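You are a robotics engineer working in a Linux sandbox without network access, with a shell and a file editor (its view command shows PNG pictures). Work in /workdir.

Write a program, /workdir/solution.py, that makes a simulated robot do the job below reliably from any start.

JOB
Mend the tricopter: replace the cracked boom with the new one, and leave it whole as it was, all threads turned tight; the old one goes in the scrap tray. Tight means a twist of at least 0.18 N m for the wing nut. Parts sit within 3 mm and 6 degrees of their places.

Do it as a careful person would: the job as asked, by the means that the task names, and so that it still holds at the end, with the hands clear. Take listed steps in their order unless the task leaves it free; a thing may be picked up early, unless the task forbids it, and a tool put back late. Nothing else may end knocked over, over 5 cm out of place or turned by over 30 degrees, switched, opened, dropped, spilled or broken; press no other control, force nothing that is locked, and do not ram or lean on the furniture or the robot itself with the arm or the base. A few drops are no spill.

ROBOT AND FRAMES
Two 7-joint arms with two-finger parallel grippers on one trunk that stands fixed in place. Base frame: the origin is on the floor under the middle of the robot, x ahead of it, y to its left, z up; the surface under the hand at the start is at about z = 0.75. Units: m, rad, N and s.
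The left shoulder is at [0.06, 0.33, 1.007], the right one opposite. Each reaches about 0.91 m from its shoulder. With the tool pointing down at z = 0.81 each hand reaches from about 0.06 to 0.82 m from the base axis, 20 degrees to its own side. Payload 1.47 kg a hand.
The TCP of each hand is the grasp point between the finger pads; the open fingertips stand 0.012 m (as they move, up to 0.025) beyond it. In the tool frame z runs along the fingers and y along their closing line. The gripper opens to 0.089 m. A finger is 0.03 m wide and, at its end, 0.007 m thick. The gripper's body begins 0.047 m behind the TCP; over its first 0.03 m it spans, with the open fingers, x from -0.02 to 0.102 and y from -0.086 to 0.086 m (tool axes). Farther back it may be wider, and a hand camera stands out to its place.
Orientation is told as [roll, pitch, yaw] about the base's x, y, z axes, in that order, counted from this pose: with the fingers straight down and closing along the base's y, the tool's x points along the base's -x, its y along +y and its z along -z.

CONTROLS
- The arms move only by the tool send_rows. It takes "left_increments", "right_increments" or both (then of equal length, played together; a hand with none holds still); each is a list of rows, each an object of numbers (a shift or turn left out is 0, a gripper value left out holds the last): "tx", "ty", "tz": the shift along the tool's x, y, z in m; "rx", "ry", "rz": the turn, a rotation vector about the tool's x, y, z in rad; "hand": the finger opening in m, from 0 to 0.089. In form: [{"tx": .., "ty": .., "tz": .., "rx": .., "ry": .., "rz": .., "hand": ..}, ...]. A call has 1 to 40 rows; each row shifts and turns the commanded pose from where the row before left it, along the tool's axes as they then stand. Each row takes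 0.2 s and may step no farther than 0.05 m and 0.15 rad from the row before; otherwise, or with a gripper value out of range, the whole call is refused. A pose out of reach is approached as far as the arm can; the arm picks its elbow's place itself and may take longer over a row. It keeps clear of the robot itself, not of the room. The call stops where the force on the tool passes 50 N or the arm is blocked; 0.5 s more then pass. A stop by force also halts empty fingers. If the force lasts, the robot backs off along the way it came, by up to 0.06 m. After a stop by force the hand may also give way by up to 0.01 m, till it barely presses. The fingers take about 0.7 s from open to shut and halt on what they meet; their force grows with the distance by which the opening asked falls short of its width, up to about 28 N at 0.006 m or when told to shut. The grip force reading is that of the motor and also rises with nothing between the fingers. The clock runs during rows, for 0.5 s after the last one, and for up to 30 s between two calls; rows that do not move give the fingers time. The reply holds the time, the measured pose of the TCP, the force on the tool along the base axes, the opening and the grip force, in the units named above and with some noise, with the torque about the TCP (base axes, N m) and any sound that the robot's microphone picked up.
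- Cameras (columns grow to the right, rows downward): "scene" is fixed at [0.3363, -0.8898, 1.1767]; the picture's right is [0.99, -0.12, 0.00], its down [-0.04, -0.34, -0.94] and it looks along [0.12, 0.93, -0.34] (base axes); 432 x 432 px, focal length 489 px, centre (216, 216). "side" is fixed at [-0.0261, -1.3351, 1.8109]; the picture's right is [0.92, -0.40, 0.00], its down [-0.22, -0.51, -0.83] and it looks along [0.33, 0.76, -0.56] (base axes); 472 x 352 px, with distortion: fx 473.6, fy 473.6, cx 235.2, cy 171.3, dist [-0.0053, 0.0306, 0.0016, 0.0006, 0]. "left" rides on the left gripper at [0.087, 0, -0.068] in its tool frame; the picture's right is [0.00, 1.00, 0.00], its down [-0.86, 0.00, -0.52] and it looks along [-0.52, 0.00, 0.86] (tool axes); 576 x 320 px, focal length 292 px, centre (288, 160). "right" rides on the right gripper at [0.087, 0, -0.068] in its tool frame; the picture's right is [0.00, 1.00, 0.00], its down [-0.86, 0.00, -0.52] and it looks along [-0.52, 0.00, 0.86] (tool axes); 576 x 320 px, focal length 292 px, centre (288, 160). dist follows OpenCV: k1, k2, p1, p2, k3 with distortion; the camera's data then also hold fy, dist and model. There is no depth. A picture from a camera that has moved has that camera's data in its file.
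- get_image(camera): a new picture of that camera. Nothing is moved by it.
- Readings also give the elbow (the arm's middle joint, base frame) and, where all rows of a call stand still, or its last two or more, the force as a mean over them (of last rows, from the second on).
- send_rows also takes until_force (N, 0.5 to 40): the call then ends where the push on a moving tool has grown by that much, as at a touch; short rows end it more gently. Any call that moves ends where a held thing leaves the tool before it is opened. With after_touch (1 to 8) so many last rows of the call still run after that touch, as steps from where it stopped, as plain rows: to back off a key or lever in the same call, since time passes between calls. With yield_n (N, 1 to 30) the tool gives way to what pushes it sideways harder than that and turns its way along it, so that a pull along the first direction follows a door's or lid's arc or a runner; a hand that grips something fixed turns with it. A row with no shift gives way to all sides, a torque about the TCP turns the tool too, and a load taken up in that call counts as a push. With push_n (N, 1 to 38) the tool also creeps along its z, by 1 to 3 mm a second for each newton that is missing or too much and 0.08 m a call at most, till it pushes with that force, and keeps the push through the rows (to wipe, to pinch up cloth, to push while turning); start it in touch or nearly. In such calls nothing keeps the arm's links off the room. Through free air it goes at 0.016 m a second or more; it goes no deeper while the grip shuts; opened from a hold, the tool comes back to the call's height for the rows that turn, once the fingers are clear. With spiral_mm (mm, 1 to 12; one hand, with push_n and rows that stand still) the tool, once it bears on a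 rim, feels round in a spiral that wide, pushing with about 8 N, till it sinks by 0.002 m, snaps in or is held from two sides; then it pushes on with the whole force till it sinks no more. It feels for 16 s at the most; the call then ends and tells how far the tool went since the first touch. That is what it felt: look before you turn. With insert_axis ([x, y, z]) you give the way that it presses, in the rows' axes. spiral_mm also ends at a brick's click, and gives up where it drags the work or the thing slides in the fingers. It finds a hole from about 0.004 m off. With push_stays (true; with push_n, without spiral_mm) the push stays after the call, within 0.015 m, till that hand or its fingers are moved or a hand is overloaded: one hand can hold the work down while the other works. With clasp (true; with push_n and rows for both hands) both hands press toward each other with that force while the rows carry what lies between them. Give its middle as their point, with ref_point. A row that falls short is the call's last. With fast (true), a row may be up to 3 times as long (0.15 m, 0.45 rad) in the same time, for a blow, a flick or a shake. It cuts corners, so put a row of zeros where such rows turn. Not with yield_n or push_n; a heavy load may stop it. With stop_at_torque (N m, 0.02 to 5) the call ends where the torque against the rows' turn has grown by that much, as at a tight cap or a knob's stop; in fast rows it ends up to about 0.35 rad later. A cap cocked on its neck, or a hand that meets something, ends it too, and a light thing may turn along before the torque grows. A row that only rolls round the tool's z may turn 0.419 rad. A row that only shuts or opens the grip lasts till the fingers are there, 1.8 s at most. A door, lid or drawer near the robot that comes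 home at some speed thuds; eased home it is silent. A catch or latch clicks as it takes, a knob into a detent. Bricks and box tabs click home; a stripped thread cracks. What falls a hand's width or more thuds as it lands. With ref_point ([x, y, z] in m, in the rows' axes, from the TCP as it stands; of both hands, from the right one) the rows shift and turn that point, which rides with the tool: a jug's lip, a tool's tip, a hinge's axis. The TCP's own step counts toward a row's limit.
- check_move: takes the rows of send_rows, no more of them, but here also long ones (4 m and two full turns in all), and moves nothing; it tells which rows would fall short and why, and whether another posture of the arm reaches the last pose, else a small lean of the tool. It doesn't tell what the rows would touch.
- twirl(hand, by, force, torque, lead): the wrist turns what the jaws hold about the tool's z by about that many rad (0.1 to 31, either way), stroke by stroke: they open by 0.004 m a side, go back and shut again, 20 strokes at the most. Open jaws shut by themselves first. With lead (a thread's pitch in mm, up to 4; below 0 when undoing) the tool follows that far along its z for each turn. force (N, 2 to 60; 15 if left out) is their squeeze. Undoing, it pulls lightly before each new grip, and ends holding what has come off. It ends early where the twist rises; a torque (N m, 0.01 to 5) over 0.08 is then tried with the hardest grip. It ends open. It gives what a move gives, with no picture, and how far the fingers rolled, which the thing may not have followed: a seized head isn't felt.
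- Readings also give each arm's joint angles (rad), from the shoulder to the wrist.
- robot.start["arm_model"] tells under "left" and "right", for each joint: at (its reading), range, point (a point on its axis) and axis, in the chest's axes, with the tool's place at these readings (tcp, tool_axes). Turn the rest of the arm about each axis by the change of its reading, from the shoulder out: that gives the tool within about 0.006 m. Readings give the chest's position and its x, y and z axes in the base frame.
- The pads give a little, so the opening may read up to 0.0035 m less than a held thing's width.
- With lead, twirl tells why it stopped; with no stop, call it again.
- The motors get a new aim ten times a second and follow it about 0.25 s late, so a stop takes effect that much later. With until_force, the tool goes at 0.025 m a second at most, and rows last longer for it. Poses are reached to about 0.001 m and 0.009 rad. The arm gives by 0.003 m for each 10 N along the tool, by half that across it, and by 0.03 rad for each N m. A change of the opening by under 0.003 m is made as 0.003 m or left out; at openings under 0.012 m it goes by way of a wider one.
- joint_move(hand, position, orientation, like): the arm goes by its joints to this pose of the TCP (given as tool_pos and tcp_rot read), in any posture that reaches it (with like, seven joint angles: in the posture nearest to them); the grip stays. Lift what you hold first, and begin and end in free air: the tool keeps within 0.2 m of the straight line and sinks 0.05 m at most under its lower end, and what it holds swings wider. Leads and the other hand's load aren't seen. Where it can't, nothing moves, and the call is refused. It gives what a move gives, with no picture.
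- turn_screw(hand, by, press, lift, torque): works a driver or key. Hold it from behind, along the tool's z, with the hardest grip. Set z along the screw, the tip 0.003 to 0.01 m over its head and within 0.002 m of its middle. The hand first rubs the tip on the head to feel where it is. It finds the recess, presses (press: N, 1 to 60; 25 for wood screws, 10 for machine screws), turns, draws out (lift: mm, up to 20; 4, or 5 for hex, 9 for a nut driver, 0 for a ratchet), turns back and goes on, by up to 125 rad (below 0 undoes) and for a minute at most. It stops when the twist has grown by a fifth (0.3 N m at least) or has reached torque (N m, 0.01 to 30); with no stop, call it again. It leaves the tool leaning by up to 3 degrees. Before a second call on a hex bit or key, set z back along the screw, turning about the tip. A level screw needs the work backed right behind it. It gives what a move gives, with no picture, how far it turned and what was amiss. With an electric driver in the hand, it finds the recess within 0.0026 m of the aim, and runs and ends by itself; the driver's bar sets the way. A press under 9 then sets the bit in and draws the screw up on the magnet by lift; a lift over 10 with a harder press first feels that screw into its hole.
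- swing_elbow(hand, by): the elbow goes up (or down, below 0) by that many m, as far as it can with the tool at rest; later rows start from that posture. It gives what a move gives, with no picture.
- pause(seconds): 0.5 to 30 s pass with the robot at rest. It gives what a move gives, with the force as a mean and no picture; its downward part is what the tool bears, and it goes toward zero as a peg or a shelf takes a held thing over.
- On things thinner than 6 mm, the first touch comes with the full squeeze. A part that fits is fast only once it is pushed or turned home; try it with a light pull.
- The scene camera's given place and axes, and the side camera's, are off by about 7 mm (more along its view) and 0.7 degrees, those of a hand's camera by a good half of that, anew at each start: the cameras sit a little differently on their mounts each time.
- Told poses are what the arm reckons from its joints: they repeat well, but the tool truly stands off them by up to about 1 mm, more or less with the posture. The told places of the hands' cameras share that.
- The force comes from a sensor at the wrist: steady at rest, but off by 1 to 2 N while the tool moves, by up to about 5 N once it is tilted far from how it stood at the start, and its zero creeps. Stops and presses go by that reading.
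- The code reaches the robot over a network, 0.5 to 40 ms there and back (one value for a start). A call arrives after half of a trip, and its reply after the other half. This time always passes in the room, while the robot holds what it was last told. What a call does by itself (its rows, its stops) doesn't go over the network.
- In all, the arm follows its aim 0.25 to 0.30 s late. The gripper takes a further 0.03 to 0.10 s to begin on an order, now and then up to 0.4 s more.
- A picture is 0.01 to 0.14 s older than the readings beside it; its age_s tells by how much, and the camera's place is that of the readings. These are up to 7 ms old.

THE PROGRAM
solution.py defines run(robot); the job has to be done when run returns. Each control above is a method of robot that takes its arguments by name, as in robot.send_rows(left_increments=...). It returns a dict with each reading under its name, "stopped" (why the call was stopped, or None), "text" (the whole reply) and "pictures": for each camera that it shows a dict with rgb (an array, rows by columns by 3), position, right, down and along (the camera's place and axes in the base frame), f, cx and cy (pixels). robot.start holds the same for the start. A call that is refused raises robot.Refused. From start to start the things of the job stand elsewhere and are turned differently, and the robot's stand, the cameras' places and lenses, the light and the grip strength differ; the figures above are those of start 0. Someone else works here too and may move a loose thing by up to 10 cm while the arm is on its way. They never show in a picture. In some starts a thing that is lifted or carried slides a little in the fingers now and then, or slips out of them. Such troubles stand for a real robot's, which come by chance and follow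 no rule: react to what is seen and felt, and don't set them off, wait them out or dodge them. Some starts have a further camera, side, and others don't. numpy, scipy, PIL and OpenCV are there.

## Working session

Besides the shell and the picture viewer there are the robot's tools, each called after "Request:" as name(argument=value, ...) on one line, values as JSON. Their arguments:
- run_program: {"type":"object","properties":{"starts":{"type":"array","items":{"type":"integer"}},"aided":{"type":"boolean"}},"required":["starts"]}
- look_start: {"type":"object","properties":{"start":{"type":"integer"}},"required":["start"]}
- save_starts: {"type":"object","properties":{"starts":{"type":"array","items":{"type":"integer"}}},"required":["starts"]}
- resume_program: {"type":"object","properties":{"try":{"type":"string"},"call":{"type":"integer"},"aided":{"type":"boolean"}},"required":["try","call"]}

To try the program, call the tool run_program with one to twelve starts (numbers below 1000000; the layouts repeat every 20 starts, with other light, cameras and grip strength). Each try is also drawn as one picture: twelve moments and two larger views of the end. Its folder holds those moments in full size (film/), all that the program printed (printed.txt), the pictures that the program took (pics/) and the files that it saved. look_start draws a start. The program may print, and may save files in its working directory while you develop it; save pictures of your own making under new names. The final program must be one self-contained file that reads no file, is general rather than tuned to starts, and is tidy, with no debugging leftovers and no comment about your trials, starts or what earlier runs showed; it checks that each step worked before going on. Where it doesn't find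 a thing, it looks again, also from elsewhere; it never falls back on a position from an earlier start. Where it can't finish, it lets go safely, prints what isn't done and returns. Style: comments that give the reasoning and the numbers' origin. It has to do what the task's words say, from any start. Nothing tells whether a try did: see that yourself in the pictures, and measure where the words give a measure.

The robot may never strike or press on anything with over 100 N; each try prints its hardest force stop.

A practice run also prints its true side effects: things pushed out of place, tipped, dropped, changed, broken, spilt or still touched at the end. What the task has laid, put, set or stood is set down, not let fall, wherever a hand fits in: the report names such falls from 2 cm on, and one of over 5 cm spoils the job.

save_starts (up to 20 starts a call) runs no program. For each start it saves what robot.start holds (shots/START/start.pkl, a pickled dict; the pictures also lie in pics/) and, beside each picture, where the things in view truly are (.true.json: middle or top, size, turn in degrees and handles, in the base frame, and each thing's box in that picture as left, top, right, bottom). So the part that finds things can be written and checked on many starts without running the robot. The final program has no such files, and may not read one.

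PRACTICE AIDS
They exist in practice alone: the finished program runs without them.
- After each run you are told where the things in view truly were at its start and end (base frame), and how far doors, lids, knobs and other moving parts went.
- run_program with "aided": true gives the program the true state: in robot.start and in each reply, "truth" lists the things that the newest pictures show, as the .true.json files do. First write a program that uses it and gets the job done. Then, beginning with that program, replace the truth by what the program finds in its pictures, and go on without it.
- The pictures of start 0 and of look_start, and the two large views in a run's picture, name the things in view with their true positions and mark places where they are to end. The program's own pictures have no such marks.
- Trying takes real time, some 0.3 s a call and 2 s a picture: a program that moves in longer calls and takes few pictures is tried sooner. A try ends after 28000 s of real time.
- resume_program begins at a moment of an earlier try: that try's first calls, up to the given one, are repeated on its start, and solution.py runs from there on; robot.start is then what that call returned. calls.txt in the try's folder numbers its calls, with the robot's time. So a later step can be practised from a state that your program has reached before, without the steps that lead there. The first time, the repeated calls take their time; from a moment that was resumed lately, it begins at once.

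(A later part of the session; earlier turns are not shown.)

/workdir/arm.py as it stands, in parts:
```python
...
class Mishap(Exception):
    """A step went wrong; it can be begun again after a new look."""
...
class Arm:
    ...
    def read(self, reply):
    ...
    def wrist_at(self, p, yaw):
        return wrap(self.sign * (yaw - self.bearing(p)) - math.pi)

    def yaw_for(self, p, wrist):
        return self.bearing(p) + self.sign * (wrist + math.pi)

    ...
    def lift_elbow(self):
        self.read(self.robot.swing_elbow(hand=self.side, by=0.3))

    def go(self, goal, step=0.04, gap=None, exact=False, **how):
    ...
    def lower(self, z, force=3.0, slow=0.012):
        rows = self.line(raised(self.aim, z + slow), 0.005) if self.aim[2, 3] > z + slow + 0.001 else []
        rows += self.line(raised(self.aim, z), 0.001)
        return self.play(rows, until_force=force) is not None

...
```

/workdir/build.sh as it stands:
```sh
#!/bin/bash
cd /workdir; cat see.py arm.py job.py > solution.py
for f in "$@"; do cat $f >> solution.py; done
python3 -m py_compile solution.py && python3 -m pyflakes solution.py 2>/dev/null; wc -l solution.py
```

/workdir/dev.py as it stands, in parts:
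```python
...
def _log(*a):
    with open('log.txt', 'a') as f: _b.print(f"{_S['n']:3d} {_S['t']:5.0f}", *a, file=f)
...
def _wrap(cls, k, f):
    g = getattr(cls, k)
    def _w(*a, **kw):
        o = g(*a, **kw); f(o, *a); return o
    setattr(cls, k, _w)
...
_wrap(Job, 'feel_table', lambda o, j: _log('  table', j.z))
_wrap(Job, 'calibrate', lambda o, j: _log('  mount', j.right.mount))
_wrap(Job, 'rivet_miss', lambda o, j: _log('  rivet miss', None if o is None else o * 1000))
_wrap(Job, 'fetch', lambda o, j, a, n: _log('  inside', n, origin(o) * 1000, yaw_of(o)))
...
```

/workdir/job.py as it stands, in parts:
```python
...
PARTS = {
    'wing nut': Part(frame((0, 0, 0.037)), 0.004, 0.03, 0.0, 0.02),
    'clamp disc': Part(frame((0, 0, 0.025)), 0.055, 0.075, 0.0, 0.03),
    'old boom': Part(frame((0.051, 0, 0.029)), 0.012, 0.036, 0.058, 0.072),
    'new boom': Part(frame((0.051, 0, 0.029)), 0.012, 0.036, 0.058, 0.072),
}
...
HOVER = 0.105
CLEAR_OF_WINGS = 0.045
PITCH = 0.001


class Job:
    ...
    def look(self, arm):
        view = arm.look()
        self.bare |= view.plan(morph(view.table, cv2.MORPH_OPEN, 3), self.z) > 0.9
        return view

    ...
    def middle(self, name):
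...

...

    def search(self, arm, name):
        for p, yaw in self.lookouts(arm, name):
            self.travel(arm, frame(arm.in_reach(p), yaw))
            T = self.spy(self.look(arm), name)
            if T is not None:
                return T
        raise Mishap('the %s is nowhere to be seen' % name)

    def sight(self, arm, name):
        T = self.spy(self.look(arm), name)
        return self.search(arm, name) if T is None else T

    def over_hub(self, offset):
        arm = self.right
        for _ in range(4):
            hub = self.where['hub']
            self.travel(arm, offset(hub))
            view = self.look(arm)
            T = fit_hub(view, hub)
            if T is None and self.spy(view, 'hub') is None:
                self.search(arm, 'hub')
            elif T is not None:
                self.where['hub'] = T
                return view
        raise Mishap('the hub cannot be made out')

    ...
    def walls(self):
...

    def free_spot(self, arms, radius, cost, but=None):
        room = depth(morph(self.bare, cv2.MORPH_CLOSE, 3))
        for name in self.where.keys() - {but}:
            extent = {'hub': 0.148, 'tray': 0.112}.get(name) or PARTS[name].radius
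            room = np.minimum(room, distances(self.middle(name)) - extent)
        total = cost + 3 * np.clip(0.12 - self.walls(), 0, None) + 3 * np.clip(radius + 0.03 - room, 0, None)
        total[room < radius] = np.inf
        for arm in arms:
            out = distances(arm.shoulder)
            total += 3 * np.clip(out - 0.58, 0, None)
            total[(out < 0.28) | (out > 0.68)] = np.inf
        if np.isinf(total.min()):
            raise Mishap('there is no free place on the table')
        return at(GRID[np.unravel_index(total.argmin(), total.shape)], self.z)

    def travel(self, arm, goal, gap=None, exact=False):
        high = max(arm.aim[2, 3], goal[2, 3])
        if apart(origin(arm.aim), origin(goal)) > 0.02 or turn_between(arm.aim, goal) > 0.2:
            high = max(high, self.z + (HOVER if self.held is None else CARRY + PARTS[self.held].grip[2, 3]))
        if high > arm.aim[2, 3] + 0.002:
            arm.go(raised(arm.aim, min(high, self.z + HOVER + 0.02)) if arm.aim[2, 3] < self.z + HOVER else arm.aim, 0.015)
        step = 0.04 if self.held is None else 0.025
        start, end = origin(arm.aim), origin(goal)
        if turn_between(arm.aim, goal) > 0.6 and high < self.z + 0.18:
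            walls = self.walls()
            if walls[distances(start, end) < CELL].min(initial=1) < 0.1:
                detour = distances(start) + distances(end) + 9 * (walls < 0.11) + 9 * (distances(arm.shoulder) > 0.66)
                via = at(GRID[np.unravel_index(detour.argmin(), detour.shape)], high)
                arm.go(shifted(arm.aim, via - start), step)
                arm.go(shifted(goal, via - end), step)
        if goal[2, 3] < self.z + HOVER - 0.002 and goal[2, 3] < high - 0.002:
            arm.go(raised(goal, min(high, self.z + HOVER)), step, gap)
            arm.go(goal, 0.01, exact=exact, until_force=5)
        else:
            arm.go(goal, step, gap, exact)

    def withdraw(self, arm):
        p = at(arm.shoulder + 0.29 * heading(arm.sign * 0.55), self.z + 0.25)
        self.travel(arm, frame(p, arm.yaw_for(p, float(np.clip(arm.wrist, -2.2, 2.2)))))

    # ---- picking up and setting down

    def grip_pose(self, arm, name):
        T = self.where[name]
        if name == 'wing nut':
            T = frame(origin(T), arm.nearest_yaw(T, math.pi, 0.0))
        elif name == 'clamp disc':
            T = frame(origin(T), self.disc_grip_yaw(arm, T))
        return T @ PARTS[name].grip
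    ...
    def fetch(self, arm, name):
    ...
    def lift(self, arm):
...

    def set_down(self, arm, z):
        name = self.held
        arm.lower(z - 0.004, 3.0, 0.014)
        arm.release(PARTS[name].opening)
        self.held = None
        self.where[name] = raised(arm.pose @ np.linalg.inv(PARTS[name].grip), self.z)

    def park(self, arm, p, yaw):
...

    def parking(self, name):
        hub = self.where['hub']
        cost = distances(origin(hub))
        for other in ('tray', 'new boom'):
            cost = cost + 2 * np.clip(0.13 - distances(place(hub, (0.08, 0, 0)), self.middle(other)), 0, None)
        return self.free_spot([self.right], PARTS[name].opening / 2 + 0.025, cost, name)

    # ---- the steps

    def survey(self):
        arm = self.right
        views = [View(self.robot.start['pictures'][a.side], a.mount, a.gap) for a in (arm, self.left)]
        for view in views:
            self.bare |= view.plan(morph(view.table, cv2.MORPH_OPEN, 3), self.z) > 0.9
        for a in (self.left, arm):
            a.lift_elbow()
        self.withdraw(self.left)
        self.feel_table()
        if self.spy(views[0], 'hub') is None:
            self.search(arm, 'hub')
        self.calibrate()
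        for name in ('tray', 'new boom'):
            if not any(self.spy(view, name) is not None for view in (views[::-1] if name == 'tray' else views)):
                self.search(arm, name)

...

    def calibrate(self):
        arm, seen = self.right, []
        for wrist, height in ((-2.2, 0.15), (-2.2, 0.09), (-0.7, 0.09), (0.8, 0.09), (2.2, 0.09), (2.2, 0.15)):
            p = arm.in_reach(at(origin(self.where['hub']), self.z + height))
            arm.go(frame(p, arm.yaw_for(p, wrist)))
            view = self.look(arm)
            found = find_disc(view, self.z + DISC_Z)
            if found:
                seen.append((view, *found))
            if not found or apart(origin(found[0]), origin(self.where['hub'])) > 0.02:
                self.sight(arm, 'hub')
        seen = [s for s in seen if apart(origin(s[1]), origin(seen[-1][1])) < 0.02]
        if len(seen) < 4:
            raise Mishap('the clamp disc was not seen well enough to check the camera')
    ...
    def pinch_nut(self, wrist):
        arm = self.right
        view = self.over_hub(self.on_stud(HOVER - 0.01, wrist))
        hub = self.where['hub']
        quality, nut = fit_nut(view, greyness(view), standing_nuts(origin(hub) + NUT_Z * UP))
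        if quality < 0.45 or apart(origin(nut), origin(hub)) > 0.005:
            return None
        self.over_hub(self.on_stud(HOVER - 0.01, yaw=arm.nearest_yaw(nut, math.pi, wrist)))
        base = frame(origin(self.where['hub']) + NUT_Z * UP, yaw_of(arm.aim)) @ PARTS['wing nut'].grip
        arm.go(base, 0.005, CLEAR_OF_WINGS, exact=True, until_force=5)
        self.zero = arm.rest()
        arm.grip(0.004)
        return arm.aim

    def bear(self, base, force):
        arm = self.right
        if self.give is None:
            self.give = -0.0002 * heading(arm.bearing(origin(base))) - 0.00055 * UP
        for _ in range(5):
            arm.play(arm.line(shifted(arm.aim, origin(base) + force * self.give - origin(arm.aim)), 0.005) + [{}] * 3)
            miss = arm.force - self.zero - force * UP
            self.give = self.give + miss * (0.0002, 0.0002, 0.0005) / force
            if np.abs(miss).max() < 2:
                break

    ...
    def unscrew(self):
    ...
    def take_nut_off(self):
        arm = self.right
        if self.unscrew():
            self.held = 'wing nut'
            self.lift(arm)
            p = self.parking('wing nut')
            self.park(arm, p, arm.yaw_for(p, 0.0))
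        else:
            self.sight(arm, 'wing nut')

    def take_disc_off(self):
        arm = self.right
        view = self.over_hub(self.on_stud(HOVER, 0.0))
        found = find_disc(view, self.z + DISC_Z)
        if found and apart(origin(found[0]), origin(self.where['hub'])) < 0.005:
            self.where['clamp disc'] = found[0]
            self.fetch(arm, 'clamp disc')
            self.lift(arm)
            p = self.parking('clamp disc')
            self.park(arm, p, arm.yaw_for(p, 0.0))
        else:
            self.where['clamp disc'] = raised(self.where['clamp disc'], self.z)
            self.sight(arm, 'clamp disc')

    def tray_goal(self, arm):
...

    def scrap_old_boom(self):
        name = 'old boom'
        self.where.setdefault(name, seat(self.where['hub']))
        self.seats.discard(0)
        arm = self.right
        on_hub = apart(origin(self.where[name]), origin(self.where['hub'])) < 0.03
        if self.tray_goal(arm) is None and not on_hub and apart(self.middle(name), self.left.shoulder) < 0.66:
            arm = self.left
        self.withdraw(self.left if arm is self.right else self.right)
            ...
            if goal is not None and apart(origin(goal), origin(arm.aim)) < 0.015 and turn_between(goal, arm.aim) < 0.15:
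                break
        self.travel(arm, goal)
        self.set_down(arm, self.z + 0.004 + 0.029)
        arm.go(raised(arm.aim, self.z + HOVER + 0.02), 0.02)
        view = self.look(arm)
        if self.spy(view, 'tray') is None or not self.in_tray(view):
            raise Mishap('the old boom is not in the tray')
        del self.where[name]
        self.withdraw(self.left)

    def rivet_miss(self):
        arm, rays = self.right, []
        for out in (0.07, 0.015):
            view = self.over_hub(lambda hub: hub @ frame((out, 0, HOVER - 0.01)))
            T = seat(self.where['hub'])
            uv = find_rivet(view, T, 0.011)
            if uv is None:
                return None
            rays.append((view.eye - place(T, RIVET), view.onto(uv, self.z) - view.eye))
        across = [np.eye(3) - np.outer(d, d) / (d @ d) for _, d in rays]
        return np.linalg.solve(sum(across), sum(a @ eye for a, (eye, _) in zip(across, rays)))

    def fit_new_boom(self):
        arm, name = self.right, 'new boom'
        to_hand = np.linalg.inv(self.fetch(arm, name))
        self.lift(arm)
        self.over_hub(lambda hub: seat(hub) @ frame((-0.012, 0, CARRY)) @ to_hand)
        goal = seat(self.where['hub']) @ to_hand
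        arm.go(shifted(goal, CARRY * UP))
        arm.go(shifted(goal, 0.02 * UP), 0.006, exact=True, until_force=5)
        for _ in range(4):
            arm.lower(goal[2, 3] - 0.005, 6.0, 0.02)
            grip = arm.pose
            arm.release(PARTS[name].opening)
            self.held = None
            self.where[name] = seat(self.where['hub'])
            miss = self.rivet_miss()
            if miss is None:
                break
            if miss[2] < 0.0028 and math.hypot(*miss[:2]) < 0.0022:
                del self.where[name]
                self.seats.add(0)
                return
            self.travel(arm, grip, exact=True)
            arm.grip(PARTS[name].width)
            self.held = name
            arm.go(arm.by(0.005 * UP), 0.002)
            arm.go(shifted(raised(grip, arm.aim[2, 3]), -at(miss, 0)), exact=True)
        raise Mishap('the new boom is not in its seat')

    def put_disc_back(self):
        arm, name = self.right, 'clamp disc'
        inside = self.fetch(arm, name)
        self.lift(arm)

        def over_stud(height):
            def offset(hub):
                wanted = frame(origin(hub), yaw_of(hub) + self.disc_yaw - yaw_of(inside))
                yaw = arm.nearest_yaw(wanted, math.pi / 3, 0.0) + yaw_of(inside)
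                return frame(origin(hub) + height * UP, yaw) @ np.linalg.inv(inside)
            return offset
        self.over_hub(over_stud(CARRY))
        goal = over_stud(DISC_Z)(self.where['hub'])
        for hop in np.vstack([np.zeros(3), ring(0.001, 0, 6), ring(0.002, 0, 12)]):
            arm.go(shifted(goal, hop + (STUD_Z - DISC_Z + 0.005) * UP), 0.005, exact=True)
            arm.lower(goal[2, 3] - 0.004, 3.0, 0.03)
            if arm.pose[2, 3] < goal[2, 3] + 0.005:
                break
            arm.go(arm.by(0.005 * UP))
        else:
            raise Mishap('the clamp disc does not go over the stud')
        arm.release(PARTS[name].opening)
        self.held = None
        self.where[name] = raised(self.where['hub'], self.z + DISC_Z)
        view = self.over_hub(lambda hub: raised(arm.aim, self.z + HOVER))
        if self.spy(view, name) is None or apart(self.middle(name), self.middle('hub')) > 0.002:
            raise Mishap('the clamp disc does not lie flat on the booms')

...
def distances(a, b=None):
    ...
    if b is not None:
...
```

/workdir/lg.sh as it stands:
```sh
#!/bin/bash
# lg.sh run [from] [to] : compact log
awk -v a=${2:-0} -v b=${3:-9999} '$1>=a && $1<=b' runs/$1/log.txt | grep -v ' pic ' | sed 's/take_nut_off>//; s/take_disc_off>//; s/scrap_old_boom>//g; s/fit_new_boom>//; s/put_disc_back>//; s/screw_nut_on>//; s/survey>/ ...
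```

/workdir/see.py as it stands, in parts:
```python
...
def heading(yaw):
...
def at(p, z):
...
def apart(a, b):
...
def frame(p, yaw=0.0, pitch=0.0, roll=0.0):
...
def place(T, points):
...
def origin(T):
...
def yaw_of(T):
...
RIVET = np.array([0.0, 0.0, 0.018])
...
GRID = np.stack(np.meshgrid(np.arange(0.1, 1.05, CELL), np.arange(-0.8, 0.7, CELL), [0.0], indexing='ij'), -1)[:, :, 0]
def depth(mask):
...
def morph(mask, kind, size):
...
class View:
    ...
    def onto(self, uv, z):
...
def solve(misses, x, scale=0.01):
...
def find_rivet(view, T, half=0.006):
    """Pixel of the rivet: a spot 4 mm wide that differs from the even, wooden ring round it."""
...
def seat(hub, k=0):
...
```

```bash
cd /workdir && cut -c1-200 runs/018_start2/printed.txt | head -20; W=130 ./lg.sh 018_start2 0 175 | awk 'NR<=30 || $1>95' | head -110
```

```text
Trying again: the hand was stopped: stopped in row 5 (left hand): the arm was blocked; the commanded pose is now the measured one
Trying again: the new boom is not in its seat
Trying again: the clamp disc does not go over the stud
Trying again: the clamp disc does not go over the stud
Trying again: the clamp disc does not go over the stud
Trying again: the clamp disc does not go over the stud
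Trying again: the clamp disc does not go over the stud
Not done: put the clamp disc back; screw the wing nut tight; check the tricopter
 3 4 l withdraw 11 p [0.3584,0.2039,1.0587] y 0.352 q7 -2.178 F [0.1,-0.1,0.3] T 0.0 g 0.0888 STOP stopped in row 5 (left hand): t
 3 4 PRINT Trying again: the hand was stopped: stopped in row 5 (left hand): the arm was blocked; the commanded pose is now the me
 8 10 l withdraw 9 p [0.3077,0.4803,1.0005] y 1.489 q7 -1.861 F [-0.1,-0.2,0.5] T 0.0 g 0.0888 
 10 13 r feel_table 6 p [0.449,-0.25,0.8547] y -0.736 q7 -2.185 F [0.1,0.1,0.5] T -0.01 g 0.0 
 12 18 r feel_table 26 p [0.4494,-0.2499,0.7744] y -0.735 q7 -2.248 F [0.2,0.0,0.2] T 0.0 g 0.0 STOP stopped in row 18 (right hand
 13 19 r feel_table 1 p [0.4493,-0.25,0.7773] y -0.736 q7 -2.243 F [0.1,0.0,-0.2] T -0.01 g 0.0 
 14 21 r feel_table 9 p [0.4495,-0.2497,0.7743] y -0.735 q7 -2.246 F [0.0,0.1,0.1] T 0.0 g 0.0 STOP stopped in row 7 (right hand):
 15 22 r feel_table 3 p [0.4491,-0.2501,0.855] y -0.736 q7 -2.189 F [0.4,0.2,0.1] T 0.0 g 0.0447 
 15 22 table 0.7500413601349979
 15 22 spy hub (([ 0.503 ,-0.0685, 0.75 ]),-137.1,(1.0)) 
 16 24 r calibrate 5 p [0.5033,-0.0683,0.8997] y -0.412 q7 -2.194 F [0.2,-0.1,0.1] T -0.01 g 0.0447 
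 19 26 r calibrate 2 p [0.5036,-0.0684,0.8402] y -0.412 q7 -2.194 F [0.2,0.2,0.3] T 0.01 g 0.0447 
 21 29 r calibrate 11 p [0.5034,-0.0688,0.8399] y -1.911 q7 -0.773 F [0.1,0.1,0.0] T 0.0 g 0.0447 
 24 33 r calibrate 11 p [0.504,-0.0689,0.8399] y 2.871 q7 0.654 F [0.1,0.0,0.0] T 0.0 g 0.0447 
 27 36 r calibrate 11 p [0.5034,-0.0686,0.8397] y 1.471 q7 1.962 F [0.2,0.1,0.2] T 0.0 g 0.0447 
 30 39 r calibrate 2 p [0.5035,-0.069,0.9] y 1.475 q7 2.093 F [0.2,-0.1,0.2] T 0.0 g 0.0447 
 31 39 mount [-0.0028 -0.0009 0.0079 -0.0031 0.0013 0.0033]
 31 39 spy tray (([0.6182,0.1835,0.75 ]),79.4,(1.0)) err [ 9.2 -3.5] -0.6 tilt 0 z [0.75,0.78]
 31 39 spy new boom (([ 0.6272,-0.3051, 0.75 ]),135.0,(1.0)) err [0.8 0.2] 0.0 tilt 0 z [0.749,0.798]
 32 41 r unscrew>pinch_nut>over_hub 8 p [0.5043,-0.0736,0.8543] y 2.464 q7 1.1 F [0.1,0.1,-0.1] T -0.01 g 0.0447 
 34 43 r unscrew>pinch_nut>over_hub 1 p [0.5039,-0.0744,0.8447] y 2.463 q7 1.096 F [0.3,0.2,0.2] T 0.0 g 0.0447 
 35 43 hub [ 0.5038 -0.0741 0.75 ] -137.4 err [-0.7 -0.4] -0.4 tilt 0 z [0.75,0.788]
 36 44 r unscrew>pinch_nut>over_hub 1 p [0.5044,-0.074,0.8548] y 2.461 q7 1.103 F [0.2,0.0,0.1] T -0.01 g 0.0447 
 37 46 r unscrew>pinch_nut>over_hub 9 p [0.504,-0.0742,0.8552] y 1.259 q7 2.258 F [0.3,-0.2,0.1] T 0.01 g 0.0447 
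 39 48 r unscrew>pinch_nut>over_hub 1 p [0.5042,-0.075,0.8447] y 1.257 q7 2.248 F [0.2,0.1,0.0] T -0.01 g 0.0447 
 40 48 hub [ 0.5036 -0.0737 0.75 ] -137.5 err [-0.8 -0. ] -0.5 tilt 0 z [0.75,0.788]
 41 50 r unscrew>pinch_nut 6 p [0.5044,-0.0743,0.8164] y 1.257 q7 2.222 F [0.1,0.1,0.1] T 0.0 g 0.0447 
 42 51 r unscrew>pinch_nut 1 p [0.5036,-0.0737,0.8174] y 1.265 q7 2.227 F [0.2,0.0,-0.1] T -0.01 g 0.0447 
 43 52 r unscrew>pinch_nut 4 p [0.5036,-0.0736,0.8174] y 1.265 q7 2.227 F [0.21,0.04,-0.11] T -0.01 g 0.0447 
 44 53 r unscrew>pinch_nut 1 p [0.5036,-0.0736,0.8174] y 1.265 q7 2.227 F [0.17,0.05,-0.06] T 0.01 g 0.004 
 96 158 r park 9 p [0.3746,0.0996,0.842] y -2.201 q7 0.11 F [0.2,0.3,-0.1] T 0.01 g 0.004 
 98 164 r park>set_down 24 p [0.3749,0.0996,0.7868] y -2.199 q7 0.143 F [0.4,0.2,0.4] T 0.0 g 0.004 STOP stopped in row 22 (right 
 99 165 r park>set_down 1 p [0.3749,0.0996,0.7868] y -2.199 q7 0.143 F [0.3,0.08,0.21] T 0.0 g 0.03 
100 166 r park 4 p [0.3748,0.0992,0.8554] y -2.199 q7 0.103 F [0.5,0.3,0.1] T 0.0 g 0.03 
101 166 spy wing nut (([0.3753,0.0996,0.75 ]),-126.0,(1.0)) err [ 0.3 -0.4] 0.0 tilt 0 z [0.75,0.771]
102 168 r over_hub 6 p [0.5038,-0.076,0.8547] y -2.621 q7 0.033 F [0.2,0.3,0.4] T -0.01 g 0.03 
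104 169 hub [ 0.505 -0.0752 0.75 ] -136.4 err [-0.6 0. ] -0.4 tilt 0 z [0.75,0.788]
105 170 r fetch 2 p [0.5043,-0.0755,0.8545] y -2.379 q7 -0.195 F [0.1,0.2,0.0] T -0.01 g 0.0752 
106 170 spy clamp disc (([ 0.5046,-0.0752, 0.768 ]),-46.8,(1.0)) err [-0.4 -0.2] -0.8 tilt 0 z [0.768,0.78]
107 171 r fetch 2 p [0.5041,-0.0754,0.8334] y -2.382 q7 -0.187 F [0.3,0.1,0.1] T 0.01 g 0.0752 
108 174 r fetch 9 p [0.5044,-0.0756,0.7928] y -2.382 q7 -0.169 F [0.2,0.1,0.3] T 0.01 g 0.0752 
109 174 spy clamp disc (([ 0.5044,-0.075 , 0.768 ]),13.2,(1.0)) err [-0.6 0. ] -0.8 tilt 0 z [0.768,0.78]
110 175 r fetch 1 p [0.5044,-0.0755,0.793] y -2.382 q7 -0.169 F [0.1,0.04,0.54] T 0.01 g 0.0561 
110 175 inside clamp disc [ -0.2274 0. -24.9612] 2.6130192196243325
111 176 r lift 5 p [0.5045,-0.0755,0.8312] y -2.382 q7 -0.185 F [0.2,0.1,-0.1] T -0.02 g 0.0561 
112 180 r park 12 p [0.4496,-0.3555,0.8302] y 3.081 q7 -0.002 F [0.2,-0.1,-0.3] T 0.01 g 0.0561 
114 185 r park>set_down 24 p [0.45,-0.3549,0.775] y 3.081 q7 -0.024 F [0.3,0.0,0.4] T 0.0 g 0.0561 STOP stopped in row 23 (right h
115 186 r park>set_down 1 p [0.45,-0.3549,0.775] y 3.081 q7 -0.023 F [0.24,0.02,0.35] T 0.0 g 0.0743 
116 188 r park 5 p [0.4497,-0.3547,0.8554] y 3.081 q7 0.007 F [0.2,0.1,-0.1] T -0.01 g 0.0743 
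117 188 spy clamp disc (([ 0.4503,-0.3548, 0.75 ]),-93.8,(1.0)) err [0.3 0.2] -0.8 tilt 0 z [0.75,0.762]
118 189 l withdraw 1 p [0.3077,0.482,1.0007] y 1.63 q7 -1.936 F [0.6,0.1,-0.5] T 0.0 g 0.0888 
119 191 r fetch 6 p [0.4537,-0.1238,0.8555] y -2.386 q7 -0.26 F [0.7,0.2,0.0] T -0.01 g 0.0357 
121 192 spy old boom (([ 0.4899,-0.0909, 0.75 ]),-138.9,(1.0)) err [ 0.5 -1.1] -0.9 tilt 0 z [0.75,0.798]
122 193 r fetch 2 p [0.4526,-0.1245,0.8194] y -2.426 q7 -0.202 F [0.2,0.1,0.1] T 0.01 g 0.0357 
123 193 r fetch 1 p [0.451,-0.1241,0.8184] y -2.426 q7 -0.204 F [0.3,0.2,-0.1] T -0.01 g 0.0357 
124 196 r fetch 9 p [0.4507,-0.1244,0.7788] y -2.426 q7 -0.182 F [0.3,0.0,0.1] T 0.02 g 0.0357 
125 196 spy old boom (([ 0.4904,-0.0901, 0.75 ]),-138.8,(1.0)) err [ 0.9 -0.2] -0.8 tilt 0 z [0.75,0.798]
126 197 r fetch 1 p [0.4531,-0.1236,0.7789] y -2.426 q7 -0.176 F [0.4,0.1,0.0] T 0.0 g 0.0357 
127 198 r fetch 1 p [0.4529,-0.1237,0.7788] y -2.424 q7 -0.176 F [0.1,0.11,0.07] T 0.05 g 0.012 
127 198 inside old boom [-50.4097 0. -28.6579] -1.0581813203458523e-16
128 200 r lift 8 p [0.4526,-0.1236,0.8349] y -2.426 q7 -0.206 F [0.2,0.1,-0.7] T -0.02 g 0.012 
129 203 r park 13 p [0.4204,0.195,0.8347] y -2.883 q7 0.801 F [0.1,0.2,-0.8] T 0.0 g 0.012 
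131 210 r park>set_down 24 p [0.4208,0.1948,0.779] y -2.883 q7 0.81 F [0.2,-0.1,0.7] T 0.01 g 0.012 STOP stopped in row 24 (right 
132 210 r park>set_down 1 p [0.4208,0.1948,0.779] y -2.883 q7 0.81 F [0.29,0.1,0.23] T 0.0 g 0.0359 
133 212 r park 4 p [0.4205,0.1949,0.8548] y -2.883 q7 0.794 F [0.1,-0.1,-0.1] T 0.0 g 0.0359 
134 212 spy old boom (([0.4696,0.2071,0.75 ]),-165.9,(1.0)) err [ 0.1 -1. ] -0.9 tilt 0 z [0.749,0.798]
135 213 r withdraw 2 p [0.4207,0.1954,0.8745] y -2.883 q7 0.792 F [0.3,0.2,-0.4] T -0.01 g 0.0359 
136 218 r withdraw 18 p [0.3077,-0.4807,0.9999] y 1.798 q7 1.077 F [0.2,0.1,-0.1] T 0.0 g 0.0359 
138 222 l fetch 13 p [0.4202,0.1944,0.8563] y -2.896 q7 0.473 F [0.0,0.4,0.7] T 0.0 g 0.0359 
140 223 spy old boom (([0.4636,0.2093,0.75 ]),-165.5,(1.0)) err [-5.9 1.2] -0.5 tilt 0 z [0.749,0.798]
141 224 l fetch 2 p [0.4139,0.1958,0.8201] y -2.888 q7 0.555 F [0.2,-0.6,0.5] T 0.01 g 0.0359 
142 225 l fetch 1 p [0.4147,0.198,0.8191] y -2.889 q7 0.576 F [-0.2,-0.2,0.5] T -0.01 g 0.0359 
143 227 l fetch 9 p [0.415,0.1978,0.7791] y -2.889 q7 0.759 F [0.0,-0.2,0.3] T 0.0 g 0.0359 
144 227 spy old boom (([0.4646,0.2096,0.75 ]),-165.0,(1.0)) err [-4.9 1.5] -0.0 tilt 0 z [0.749,0.798]
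145 228 l fetch 1 p [0.415,0.1959,0.7792] y -2.882 q7 0.75 F [0.2,-0.1,0.3] T 0.0 g 0.0359 
146 230 l fetch 1 p [0.4151,0.1959,0.7792] y -2.882 q7 0.75 F [0.35,-0.19,0.49] T 0.02 g 0.012 
146 230 inside old boom [-51.522 0. -28.9003] 6.071532165918825e-18
147 231 l lift 7 p [0.4149,0.196,0.8354] y -2.882 q7 0.524 F [0.0,-0.1,-0.2] T -0.01 g 0.012 
148 235 l scrap_old_boom 15 p [0.6173,0.1759,0.8345] y 1.381 q7 -1.112 F [0.5,0.3,-0.3] T 0.0 g 0.012 
150 236 spy tray (([0.6113,0.1823,0.75 ]),79.4,(1.0)) err [ 2.3 -4.7] -0.6 tilt 0 z [0.75,0.78]
151 237 l scrap_old_boom 1 p [0.6094,0.1751,0.835] y 1.384 q7 -1.325 F [0.0,-0.2,0.1] T -0.01 g 0.012 
152 242 l set_down 23 p [0.6098,0.1748,0.7836] y 1.384 q7 -1.295 F [0.1,-0.4,1.1] T -0.01 g 0.012 STOP stopped in row 22 (left han
153 243 l set_down 1 p [0.6098,0.1747,0.7836] y 1.384 q7 -1.295 F [0.25,-0.17,0.53] T -0.01 g 0.0359 
154 245 l scrap_old_boom 5 p [0.6093,0.1745,0.8752] y 1.384 q7 -1.342 F [0.4,0.3,0.5] T -0.01 g 0.0359 
155 245 spy tray (([0.6113,0.1835,0.75 ]),79.4,(1.0)) err [ 1.3 -3.5] -0.6 tilt 0 z [0.75,0.78]
156 246 l withdraw 1 p [0.6095,0.1743,0.8748] y 1.384 q7 -1.342 F [-0.09,0.45,0.65] T -0.01 g 0.0359 
157 250 l withdraw 12 p [0.3084,0.4823,0.9984] y 2.347 q7 -1.353 F [0.3,0.0,0.3] T 0.0 g 0.0359 
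159 254 r fetch 10 p [0.59,-0.2695,0.8538] y 2.353 q7 0.869 F [0.1,0.1,-0.1] T 0.0 g 0.0359 
161 255 spy new boom (([ 0.6256,-0.3059, 0.75 ]),134.1,(1.0)) err [-0.7 -0.6] -0.9 tilt 0 z [0.749,0.798]
162 257 r fetch 2 p [0.5884,-0.2691,0.8178] y 2.344 q7 0.873 F [0.1,-0.1,-0.2] T 0.0 g 0.0359 
163 257 r fetch 1 p [0.5911,-0.2694,0.819] y 2.336 q7 0.88 F [0.2,-0.1,-0.2] T 0.0 g 0.0359 
164 260 r fetch 10 p [0.5908,-0.2693,0.7793] y 2.336 q7 0.871 F [0.1,0.2,0.1] T -0.01 g 0.0359 
165 260 spy new boom (([ 0.6261,-0.306 , 0.75 ]),134.5,(1.0)) err [-0.2 -0.6] -0.5 tilt 0 z [0.749,0.798]
166 261 r fetch 1 p [0.5908,-0.2693,0.7794] y 2.336 q7 0.871 F [0.3,0.24,0.13] T 0.0 g 0.012 
166 261 inside new boom [-51.0112 0. -29.2565] -9.367506770274758e-17
167 263 r lift 7 p [0.5905,-0.2694,0.8354] y 2.336 q7 0.883 F [0.2,0.2,-0.8] T -0.01 g 0.012 
168 266 r over_hub 12 p [0.4624,-0.1156,0.8352] y -2.386 q7 -0.225 F [0.4,-0.1,-0.6] T 0.0 g 0.012 
170 267 hub [ 0.5057 -0.0765 0.75 ] -136.8 err [-0.7 0.2] 0.2 tilt 0 z [0.75,0.788]
171 268 r fit_new_boom 1 p [0.454,-0.125,0.8349] y -2.39 q7 -0.239 F [0.1,0.2,-0.5] T 0.0 g 0.012 
172 270 r fit_new_boom 6 p [0.4543,-0.1248,0.7997] y -2.388 q7 -0.216 F [0.0,0.1,-0.7] T 0.0 g 0.012 
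173 271 r fit_new_boom 1 p [0.4532,-0.126,0.799] y -2.388 q7 -0.218 F [0.2,0.0,-0.7] T 0.02 g 0.012 
174 276 r fit_new_boom 23 p [0.4538,-0.1258,0.7798] y -2.387 q7 -0.218 F [0.2,0.2,0.2] T 0.0 g 0.012 STOP stopped in row 21 (right
175 277 r fit_new_boom 1 p [0.4537,-0.1259,0.7797] y -2.387 q7 -0.216 F [0.12,0.12,0.04] T 0.0 g 0.0359 
```

```bash
cd /workdir && cp job.py job_v1.py && python3 - <<'E'
s=open('job.py').read()
def rep(a,b,n=1):
    global s
    assert s.count(a)>=1,a
    s=s.replace(a,b) if n==0 else s.replace(a,b,n)
def cut(a,b,new):
    global s
    i=s.index(a); j=s.index(b,i); s=s[:i]+new+s[j:]
rep('''    def search(self, arm, name):
        for p, yaw''','''    def search(self, arm, name):
        if self.held is not None:
            self.put_aside(arm)
            self.search(arm, name)
            raise Mishap('the %s had been moved' % name)
        for p, yaw''')
cut('    def free_spot(','    def travel(','''    def free_spot(self, arms, radius, cost, but=None):
        lookouts = self.lookouts(arms[0], None)
        while True:
            room = depth(morph(self.bare, cv2.MORPH_CLOSE, 3))
            for name in self.where.keys() - {but}:
                extent = {'hub': 0.148, 'tray': 0.112}.get(name) or PARTS[name].radius
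                room = np.minimum(room, distances(self.middle(name)) - extent)
            total = cost + 3 * np.clip(0.12 - self.walls(), 0, None) + 3 * np.clip(radius + 0.03 - room, 0, None)
            total[room < radius] = np.inf
            for arm in arms:
                out = distances(arm.shoulder)
                total += 3 * np.clip(out - 0.58, 0, None)
                total[(out < 0.28) | (out > 0.68)] = np.inf
            if np.isfinite(total.min()):
                return at(GRID[np.unravel_index(total.argmin(), total.shape)], self.z)
            lookout = next(lookouts, None)
            if lookout is None or self.held is not None:
                raise Mishap('there is no free place on the table')
            self.travel(arms[0], frame(*lookout))
            self.look(arms[0])

''')
rep('''        high = max(arm.aim[2, 3], goal[2, 3])
''','''        other = self.left if arm is self.right else self.right
        if apart(origin(other.aim), self.rest_place(other)) > 0.02 and apart(origin(goal), self.rest_place(arm)) > 0.02:
            self.withdraw(other)
        high = max(arm.aim[2, 3], goal[2, 3])
''')
cut('    def withdraw(','    # ---- picking','''    def rest_place(self, arm):
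        return at(arm.shoulder + 0.38 * heading(arm.sign * 0.45), self.z + 0.27)

    def withdraw(self, arm):
        p = self.rest_place(arm)
        self.travel(arm, frame(p, arm.yaw_for(p, float(np.clip(arm.wrist, -2.4, 2.4)))))

''')
rep('''        arm.lower(z - 0.004, 3.0, 0.014)
''','''        arm.lower(z - 0.004, 3.0, 0.014)
        if arm.pose[2, 3] > z + 0.01:
            self.bare &= distances(origin(arm.pose)) > PARTS[name].radius
            raise Mishap('something lies where the %s was to be set down' % name)
''')
cut('    def parking(','    # ---- the steps','''    def put_aside(self, arm):
        name = self.held
        self.lift(arm)
        self.park(arm, self.free_spot([arm], PARTS[name].radius + 0.02, distances(origin(arm.aim)), name), yaw_of(arm.aim))

    def parking(self, name):
        hub = self.where['hub']
        cost = distances(origin(hub))
        for other in ('tray', 'new boom'):
            cost = cost + 2 * np.clip(0.12 - distances(place(hub, (0.08, 0, 0)), self.middle(other)), 0, None)
        if self.scrapper(seat(hub)) is None:
            cost = cost + np.clip(0.75 - distances(self.left.shoulder), 0, None)
        return self.free_spot([self.right], PARTS[name].opening / 2 + 0.025, cost, name)

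''')
rep('''        for a in (self.left, arm):
            a.lift_elbow()
        self.withdraw(self.left)
        self.feel_table()''','''        self.feel_table()''')
rep('''        self.calibrate()
''','''        self.calibrate(arm)
''')
rep('''                self.search(arm, name)

    def feel_table''','''                self.search(arm, name)
        if self.scrapper(seat(self.where['hub'])) is self.left:
            self.calibrate(self.left)

    def feel_table''')
rep('''    def calibrate(self):
        arm, seen = self.right, []''','''    def calibrate(self, arm):
        seen = []''')
rep('''(-2.2, 0.09), (-0.7, 0.09), (0.8, 0.09), (2.2, 0.09), (2.2, 0.15)):''','''(-2.2, HOVER), (-0.7, HOVER), (0.8, HOVER), (2.2, HOVER), (2.2, 0.15)):''')
rep('''            arm.go(frame(p, arm.yaw_for(p, wrist)))
            view''','''            self.travel(arm, frame(p, arm.yaw_for(p, wrist)), CLEAR_OF_WINGS)
            view''')
rep('HOVER - 0.01, wrist','HOVER, wrist'); rep('HOVER - 0.01, yaw','HOVER, yaw')
rep('''        if self.unscrew():
            self.held = 'wing nut'
            self.lift(arm)
            p = self.parking('wing nut')
''','''        p = self.parking('wing nut')
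        if self.unscrew():
            self.held = 'wing nut'
            self.lift(arm)
''')
rep('''            self.fetch(arm, 'clamp disc')
            self.lift(arm)
            p = self.parking('clamp disc')
''','''            p = self.parking('clamp disc')
            self.fetch(arm, 'clamp disc')
            self.lift(arm)
''')
cut('    def scrap_old_boom(','        for _ in range(4):\n            goal = self.tray_goal','''    def scrapper(self, boom):
        """The arm that reaches both the boom and the tray, if there is one."""
        grip = boom @ PARTS['old boom'].grip
        for arm in (self.right, self.left):
            if self.tray_goal(arm) is not None and apart(origin(grip), arm.shoulder) < 0.69 and \\
                    (arm is self.right or abs(arm.wrist_at(origin(grip), yaw_of(grip))) < 2.8):
                return arm
        return None

    def pass_on(self, name, giver):
        arms = (self.right, self.left)
        p = self.free_spot(arms, 0.075, distances(self.middle(name)) + distances(self.middle('tray')), name)
        yaw = min(np.arange(0, 6.28, 0.1), key=lambda yaw: max(abs(arm.wrist_at(p, yaw)) for arm in arms))
        self.fetch(giver, name)
        self.lift(giver)
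        self.park(giver, p, yaw)

    def scrap_old_boom(self):
        name = 'old boom'
        self.where.setdefault(name, seat(self.where['hub']))
        self.seats.discard(0)
        if self.scrapper(self.where[name]) is None:
            self.pass_on(name, min((self.right, self.left), key=lambda arm: self.tray_goal(arm) is not None))
        arm = self.scrapper(self.where[name])
        if arm is None:
            raise Mishap('the tray is out of reach')
        self.fetch(arm, name)
        self.lift(arm)
''')
rep('''        del self.where[name]
        self.withdraw(self.left)
''','''        del self.where[name]
''')
cut('    def rivet_miss(','    def fit_new_boom(','''    def rivet_misses(self):
        rays = [[], [], []]
        for turn in (0.9, -0.9):
            view = self.over_hub(lambda hub: hub @ frame((0, 0, HOVER), turn))
            for k in range(3):
                T = seat(self.where['hub'], k)
                uv = find_rivet(view, T, 0.008)
                if uv is not None:
                    way = view.onto(uv, self.z) - view.eye
                    across = np.eye(3) - np.outer(way, way) / (way @ way)
                    rays[k].append((across, across @ (view.eye - place(T, RIVET))))
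        return [np.linalg.solve(pair[0][0] + pair[1][0], pair[0][1] + pair[1][1]) if len(pair) == 2 else None
                for pair in rays]

''')
rep('''            miss = self.rivet_miss()
            if miss is None:
                break
            if miss[2] < 0.0028 and''','''            miss = self.rivet_misses()[0]
            if miss is None or not -0.002 < miss[2] < 0.009:
                break
            if miss[2] < 0.0025 and''')
rep('''            if arm.pose[2, 3] < goal[2, 3] + 0.005:
                break
''','''            if arm.pose[2, 3] < goal[2, 3] + 0.005:
                break
            if arm.pose[2, 3] < goal[2, 3] + 0.012:
                raise Mishap('the clamp disc stands high')
''')
rep('''                name = self.held
                self.lift(arm)
                p = self.free_spot([arm], PARTS[name].radius + 0.02, distances(origin(arm.aim)), name)
                self.park(arm, p, yaw_of(arm.aim))
''','''                self.put_aside(arm)
''')
rep("for _ in range(5):\n            try:","for _ in range(TRIES):\n            try:")
rep("PITCH = 0.001\n","PITCH = 0.001\nTRIES = 5\n")
open('job.py','w').write(s)
d=open('dev.py').read()
d=d.replace("lambda o, j: _log('  mount', j.right.mount)","lambda o, j, a: _log('  mount', a.mount)").replace("_wrap(Job, 'rivet_miss', lambda o, j: _log('  rivet miss', None if o is None else o * 1000))","_wrap(Job, 'rivet_misses', lambda o, j: _log('  rivet miss', [None if m is None else (m * 1000).round(1).tolist() for m in o]))\nTRIES = 2")
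open('dev.py','w').write(d)
E
./build.sh dev.py
```

```text
1476 solution.py
```

Request:
run_program(starts=[2,11], aided=true)

```text
start 2: the program ran to its end; ended at 18 s after 14 calls; force stops 0; side effects: none; picture: runs/019_start2/film.png
truly, at the start (base frame, m): tricopter hub middle [0.476, -0.065, 0.769], turned -107.0 degrees; boom middle [0.585, -0.264, 0.774], turned 135.0 degrees; boom middle [0.58, -0.097, 0.774], turned -17.0 degrees; boom middle [0.486, 0.004, 0.774], turned 103.0 degrees; clamp disc middle [0.504, -0.074, 0.774], turned -107.0 degrees; wing nut middle [0.504, -0.074, 0.791], turned -107.0 degrees; cracked boom middle [0.446, -0.128, 0.774], turned -137.0 degrees; tri scrap top [0.609, 0.187, 0.754], turned -100.0 degrees; scrap tray middle [0.609, 0.187, 0.765], turned -100.0 degrees
truly, at the end (base frame, m): tricopter hub middle [0.476, -0.065, 0.769], turned -107.0 degrees; boom middle [0.585, -0.264, 0.774], turned 135.0 degrees; boom middle [0.58, -0.097, 0.774], turned -17.0 degrees; boom middle [0.486, 0.004, 0.774], turned 103.0 degrees; clamp disc middle [0.504, -0.074, 0.774], turned -107.0 degrees; wing nut middle [0.504, -0.074, 0.791], turned -107.0 degrees; cracked boom middle [0.446, -0.128, 0.774], turned -137.0 degrees; tri scrap top [0.609, 0.187, 0.754], turned -100.0 degrees; receiver card middle [0.602, -0.735, 0.775], turned 180.0 degrees; receiver card middle [0.602, -0.773, 0.775], turned 180.0 degrees; scrap tray middle [0.609, 0.187, 0.765], turned -100.0 degrees; receiver card middle [0.602, -0.811, 0.775], turned 180.0 degrees
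Trying again: the hand was stopped: stopped in row 5 (left hand): the arm was blocked; the commanded pose is now the measured one
Trying again: the hand was stopped: stopped in row 2 (left hand): the arm was blocked (forearm on something outside); the commanded pose is now the measured one
Not done: find the parts; take the wing nut off; take the clamp disc off; lay the cracked boom in the scrap tray; fit the new boom; put the clamp disc back; screw the wing nut tight; check the tricopter
Trying again: the hand was stopped: stopped in row 7 (left hand): the arm was blocked; the commanded pose is now the measured one
Trying again: the hand was stopped: stopped in row 3 (left hand): the arm was blocked (forearm on something outside); the commanded pose is now the measured one

start 11: the program ran to its end; ended at 592 s after 375 calls; force stops 0; side effects: none; picture: runs/019_start11/film.png
truly, at the start (base frame, m): tricopter hub middle [0.684, -0.109, 0.769], turned -48.0 degrees; boom middle [0.521, -0.454, 0.774], turned -11.0 degrees; boom middle [0.765, -0.036, 0.774], turned 42.0 degrees; boom middle [0.63, -0.064, 0.774], turned 162.0 degrees; clamp disc middle [0.705, -0.089, 0.774], turned -48.0 degrees; wing nut middle [0.705, -0.089, 0.791], turned -48.0 degrees; cracked boom middle [0.722, -0.167, 0.774], turned -78.0 degrees; tri scrap top [0.666, 0.182, 0.754], turned -68.0 degrees; scrap tray middle [0.666, 0.182, 0.765], turned -68.0 degrees
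truly, at the end (base frame, m): tricopter hub middle [0.704, -0.106, 0.769], turned -25.0 degrees; boom middle [0.763, -0.144, 0.774], turned -53.0 degrees; boom middle [0.748, -0.007, 0.774], turned 67.0 degrees; boom middle [0.637, -0.087, 0.774], turned -174.0 degrees; clamp disc middle [0.715, -0.08, 0.774], turned -75.0 degrees; wing nut middle [0.716, -0.08, 0.791], turned 55.0 degrees; cracked boom middle [0.671, 0.174, 0.778], turned 112.0 degrees; tri scrap top [0.666, 0.182, 0.754], turned -68.0 degrees; receiver card middle [0.652, -0.685, 0.775], turned 180.0 degrees; receiver card middle [0.652, -0.723, 0.775], turned 180.0 degrees; receiver card middle [0.652, -0.761, 0.775], turned 180.0 degrees
The tricopter is mended.
```

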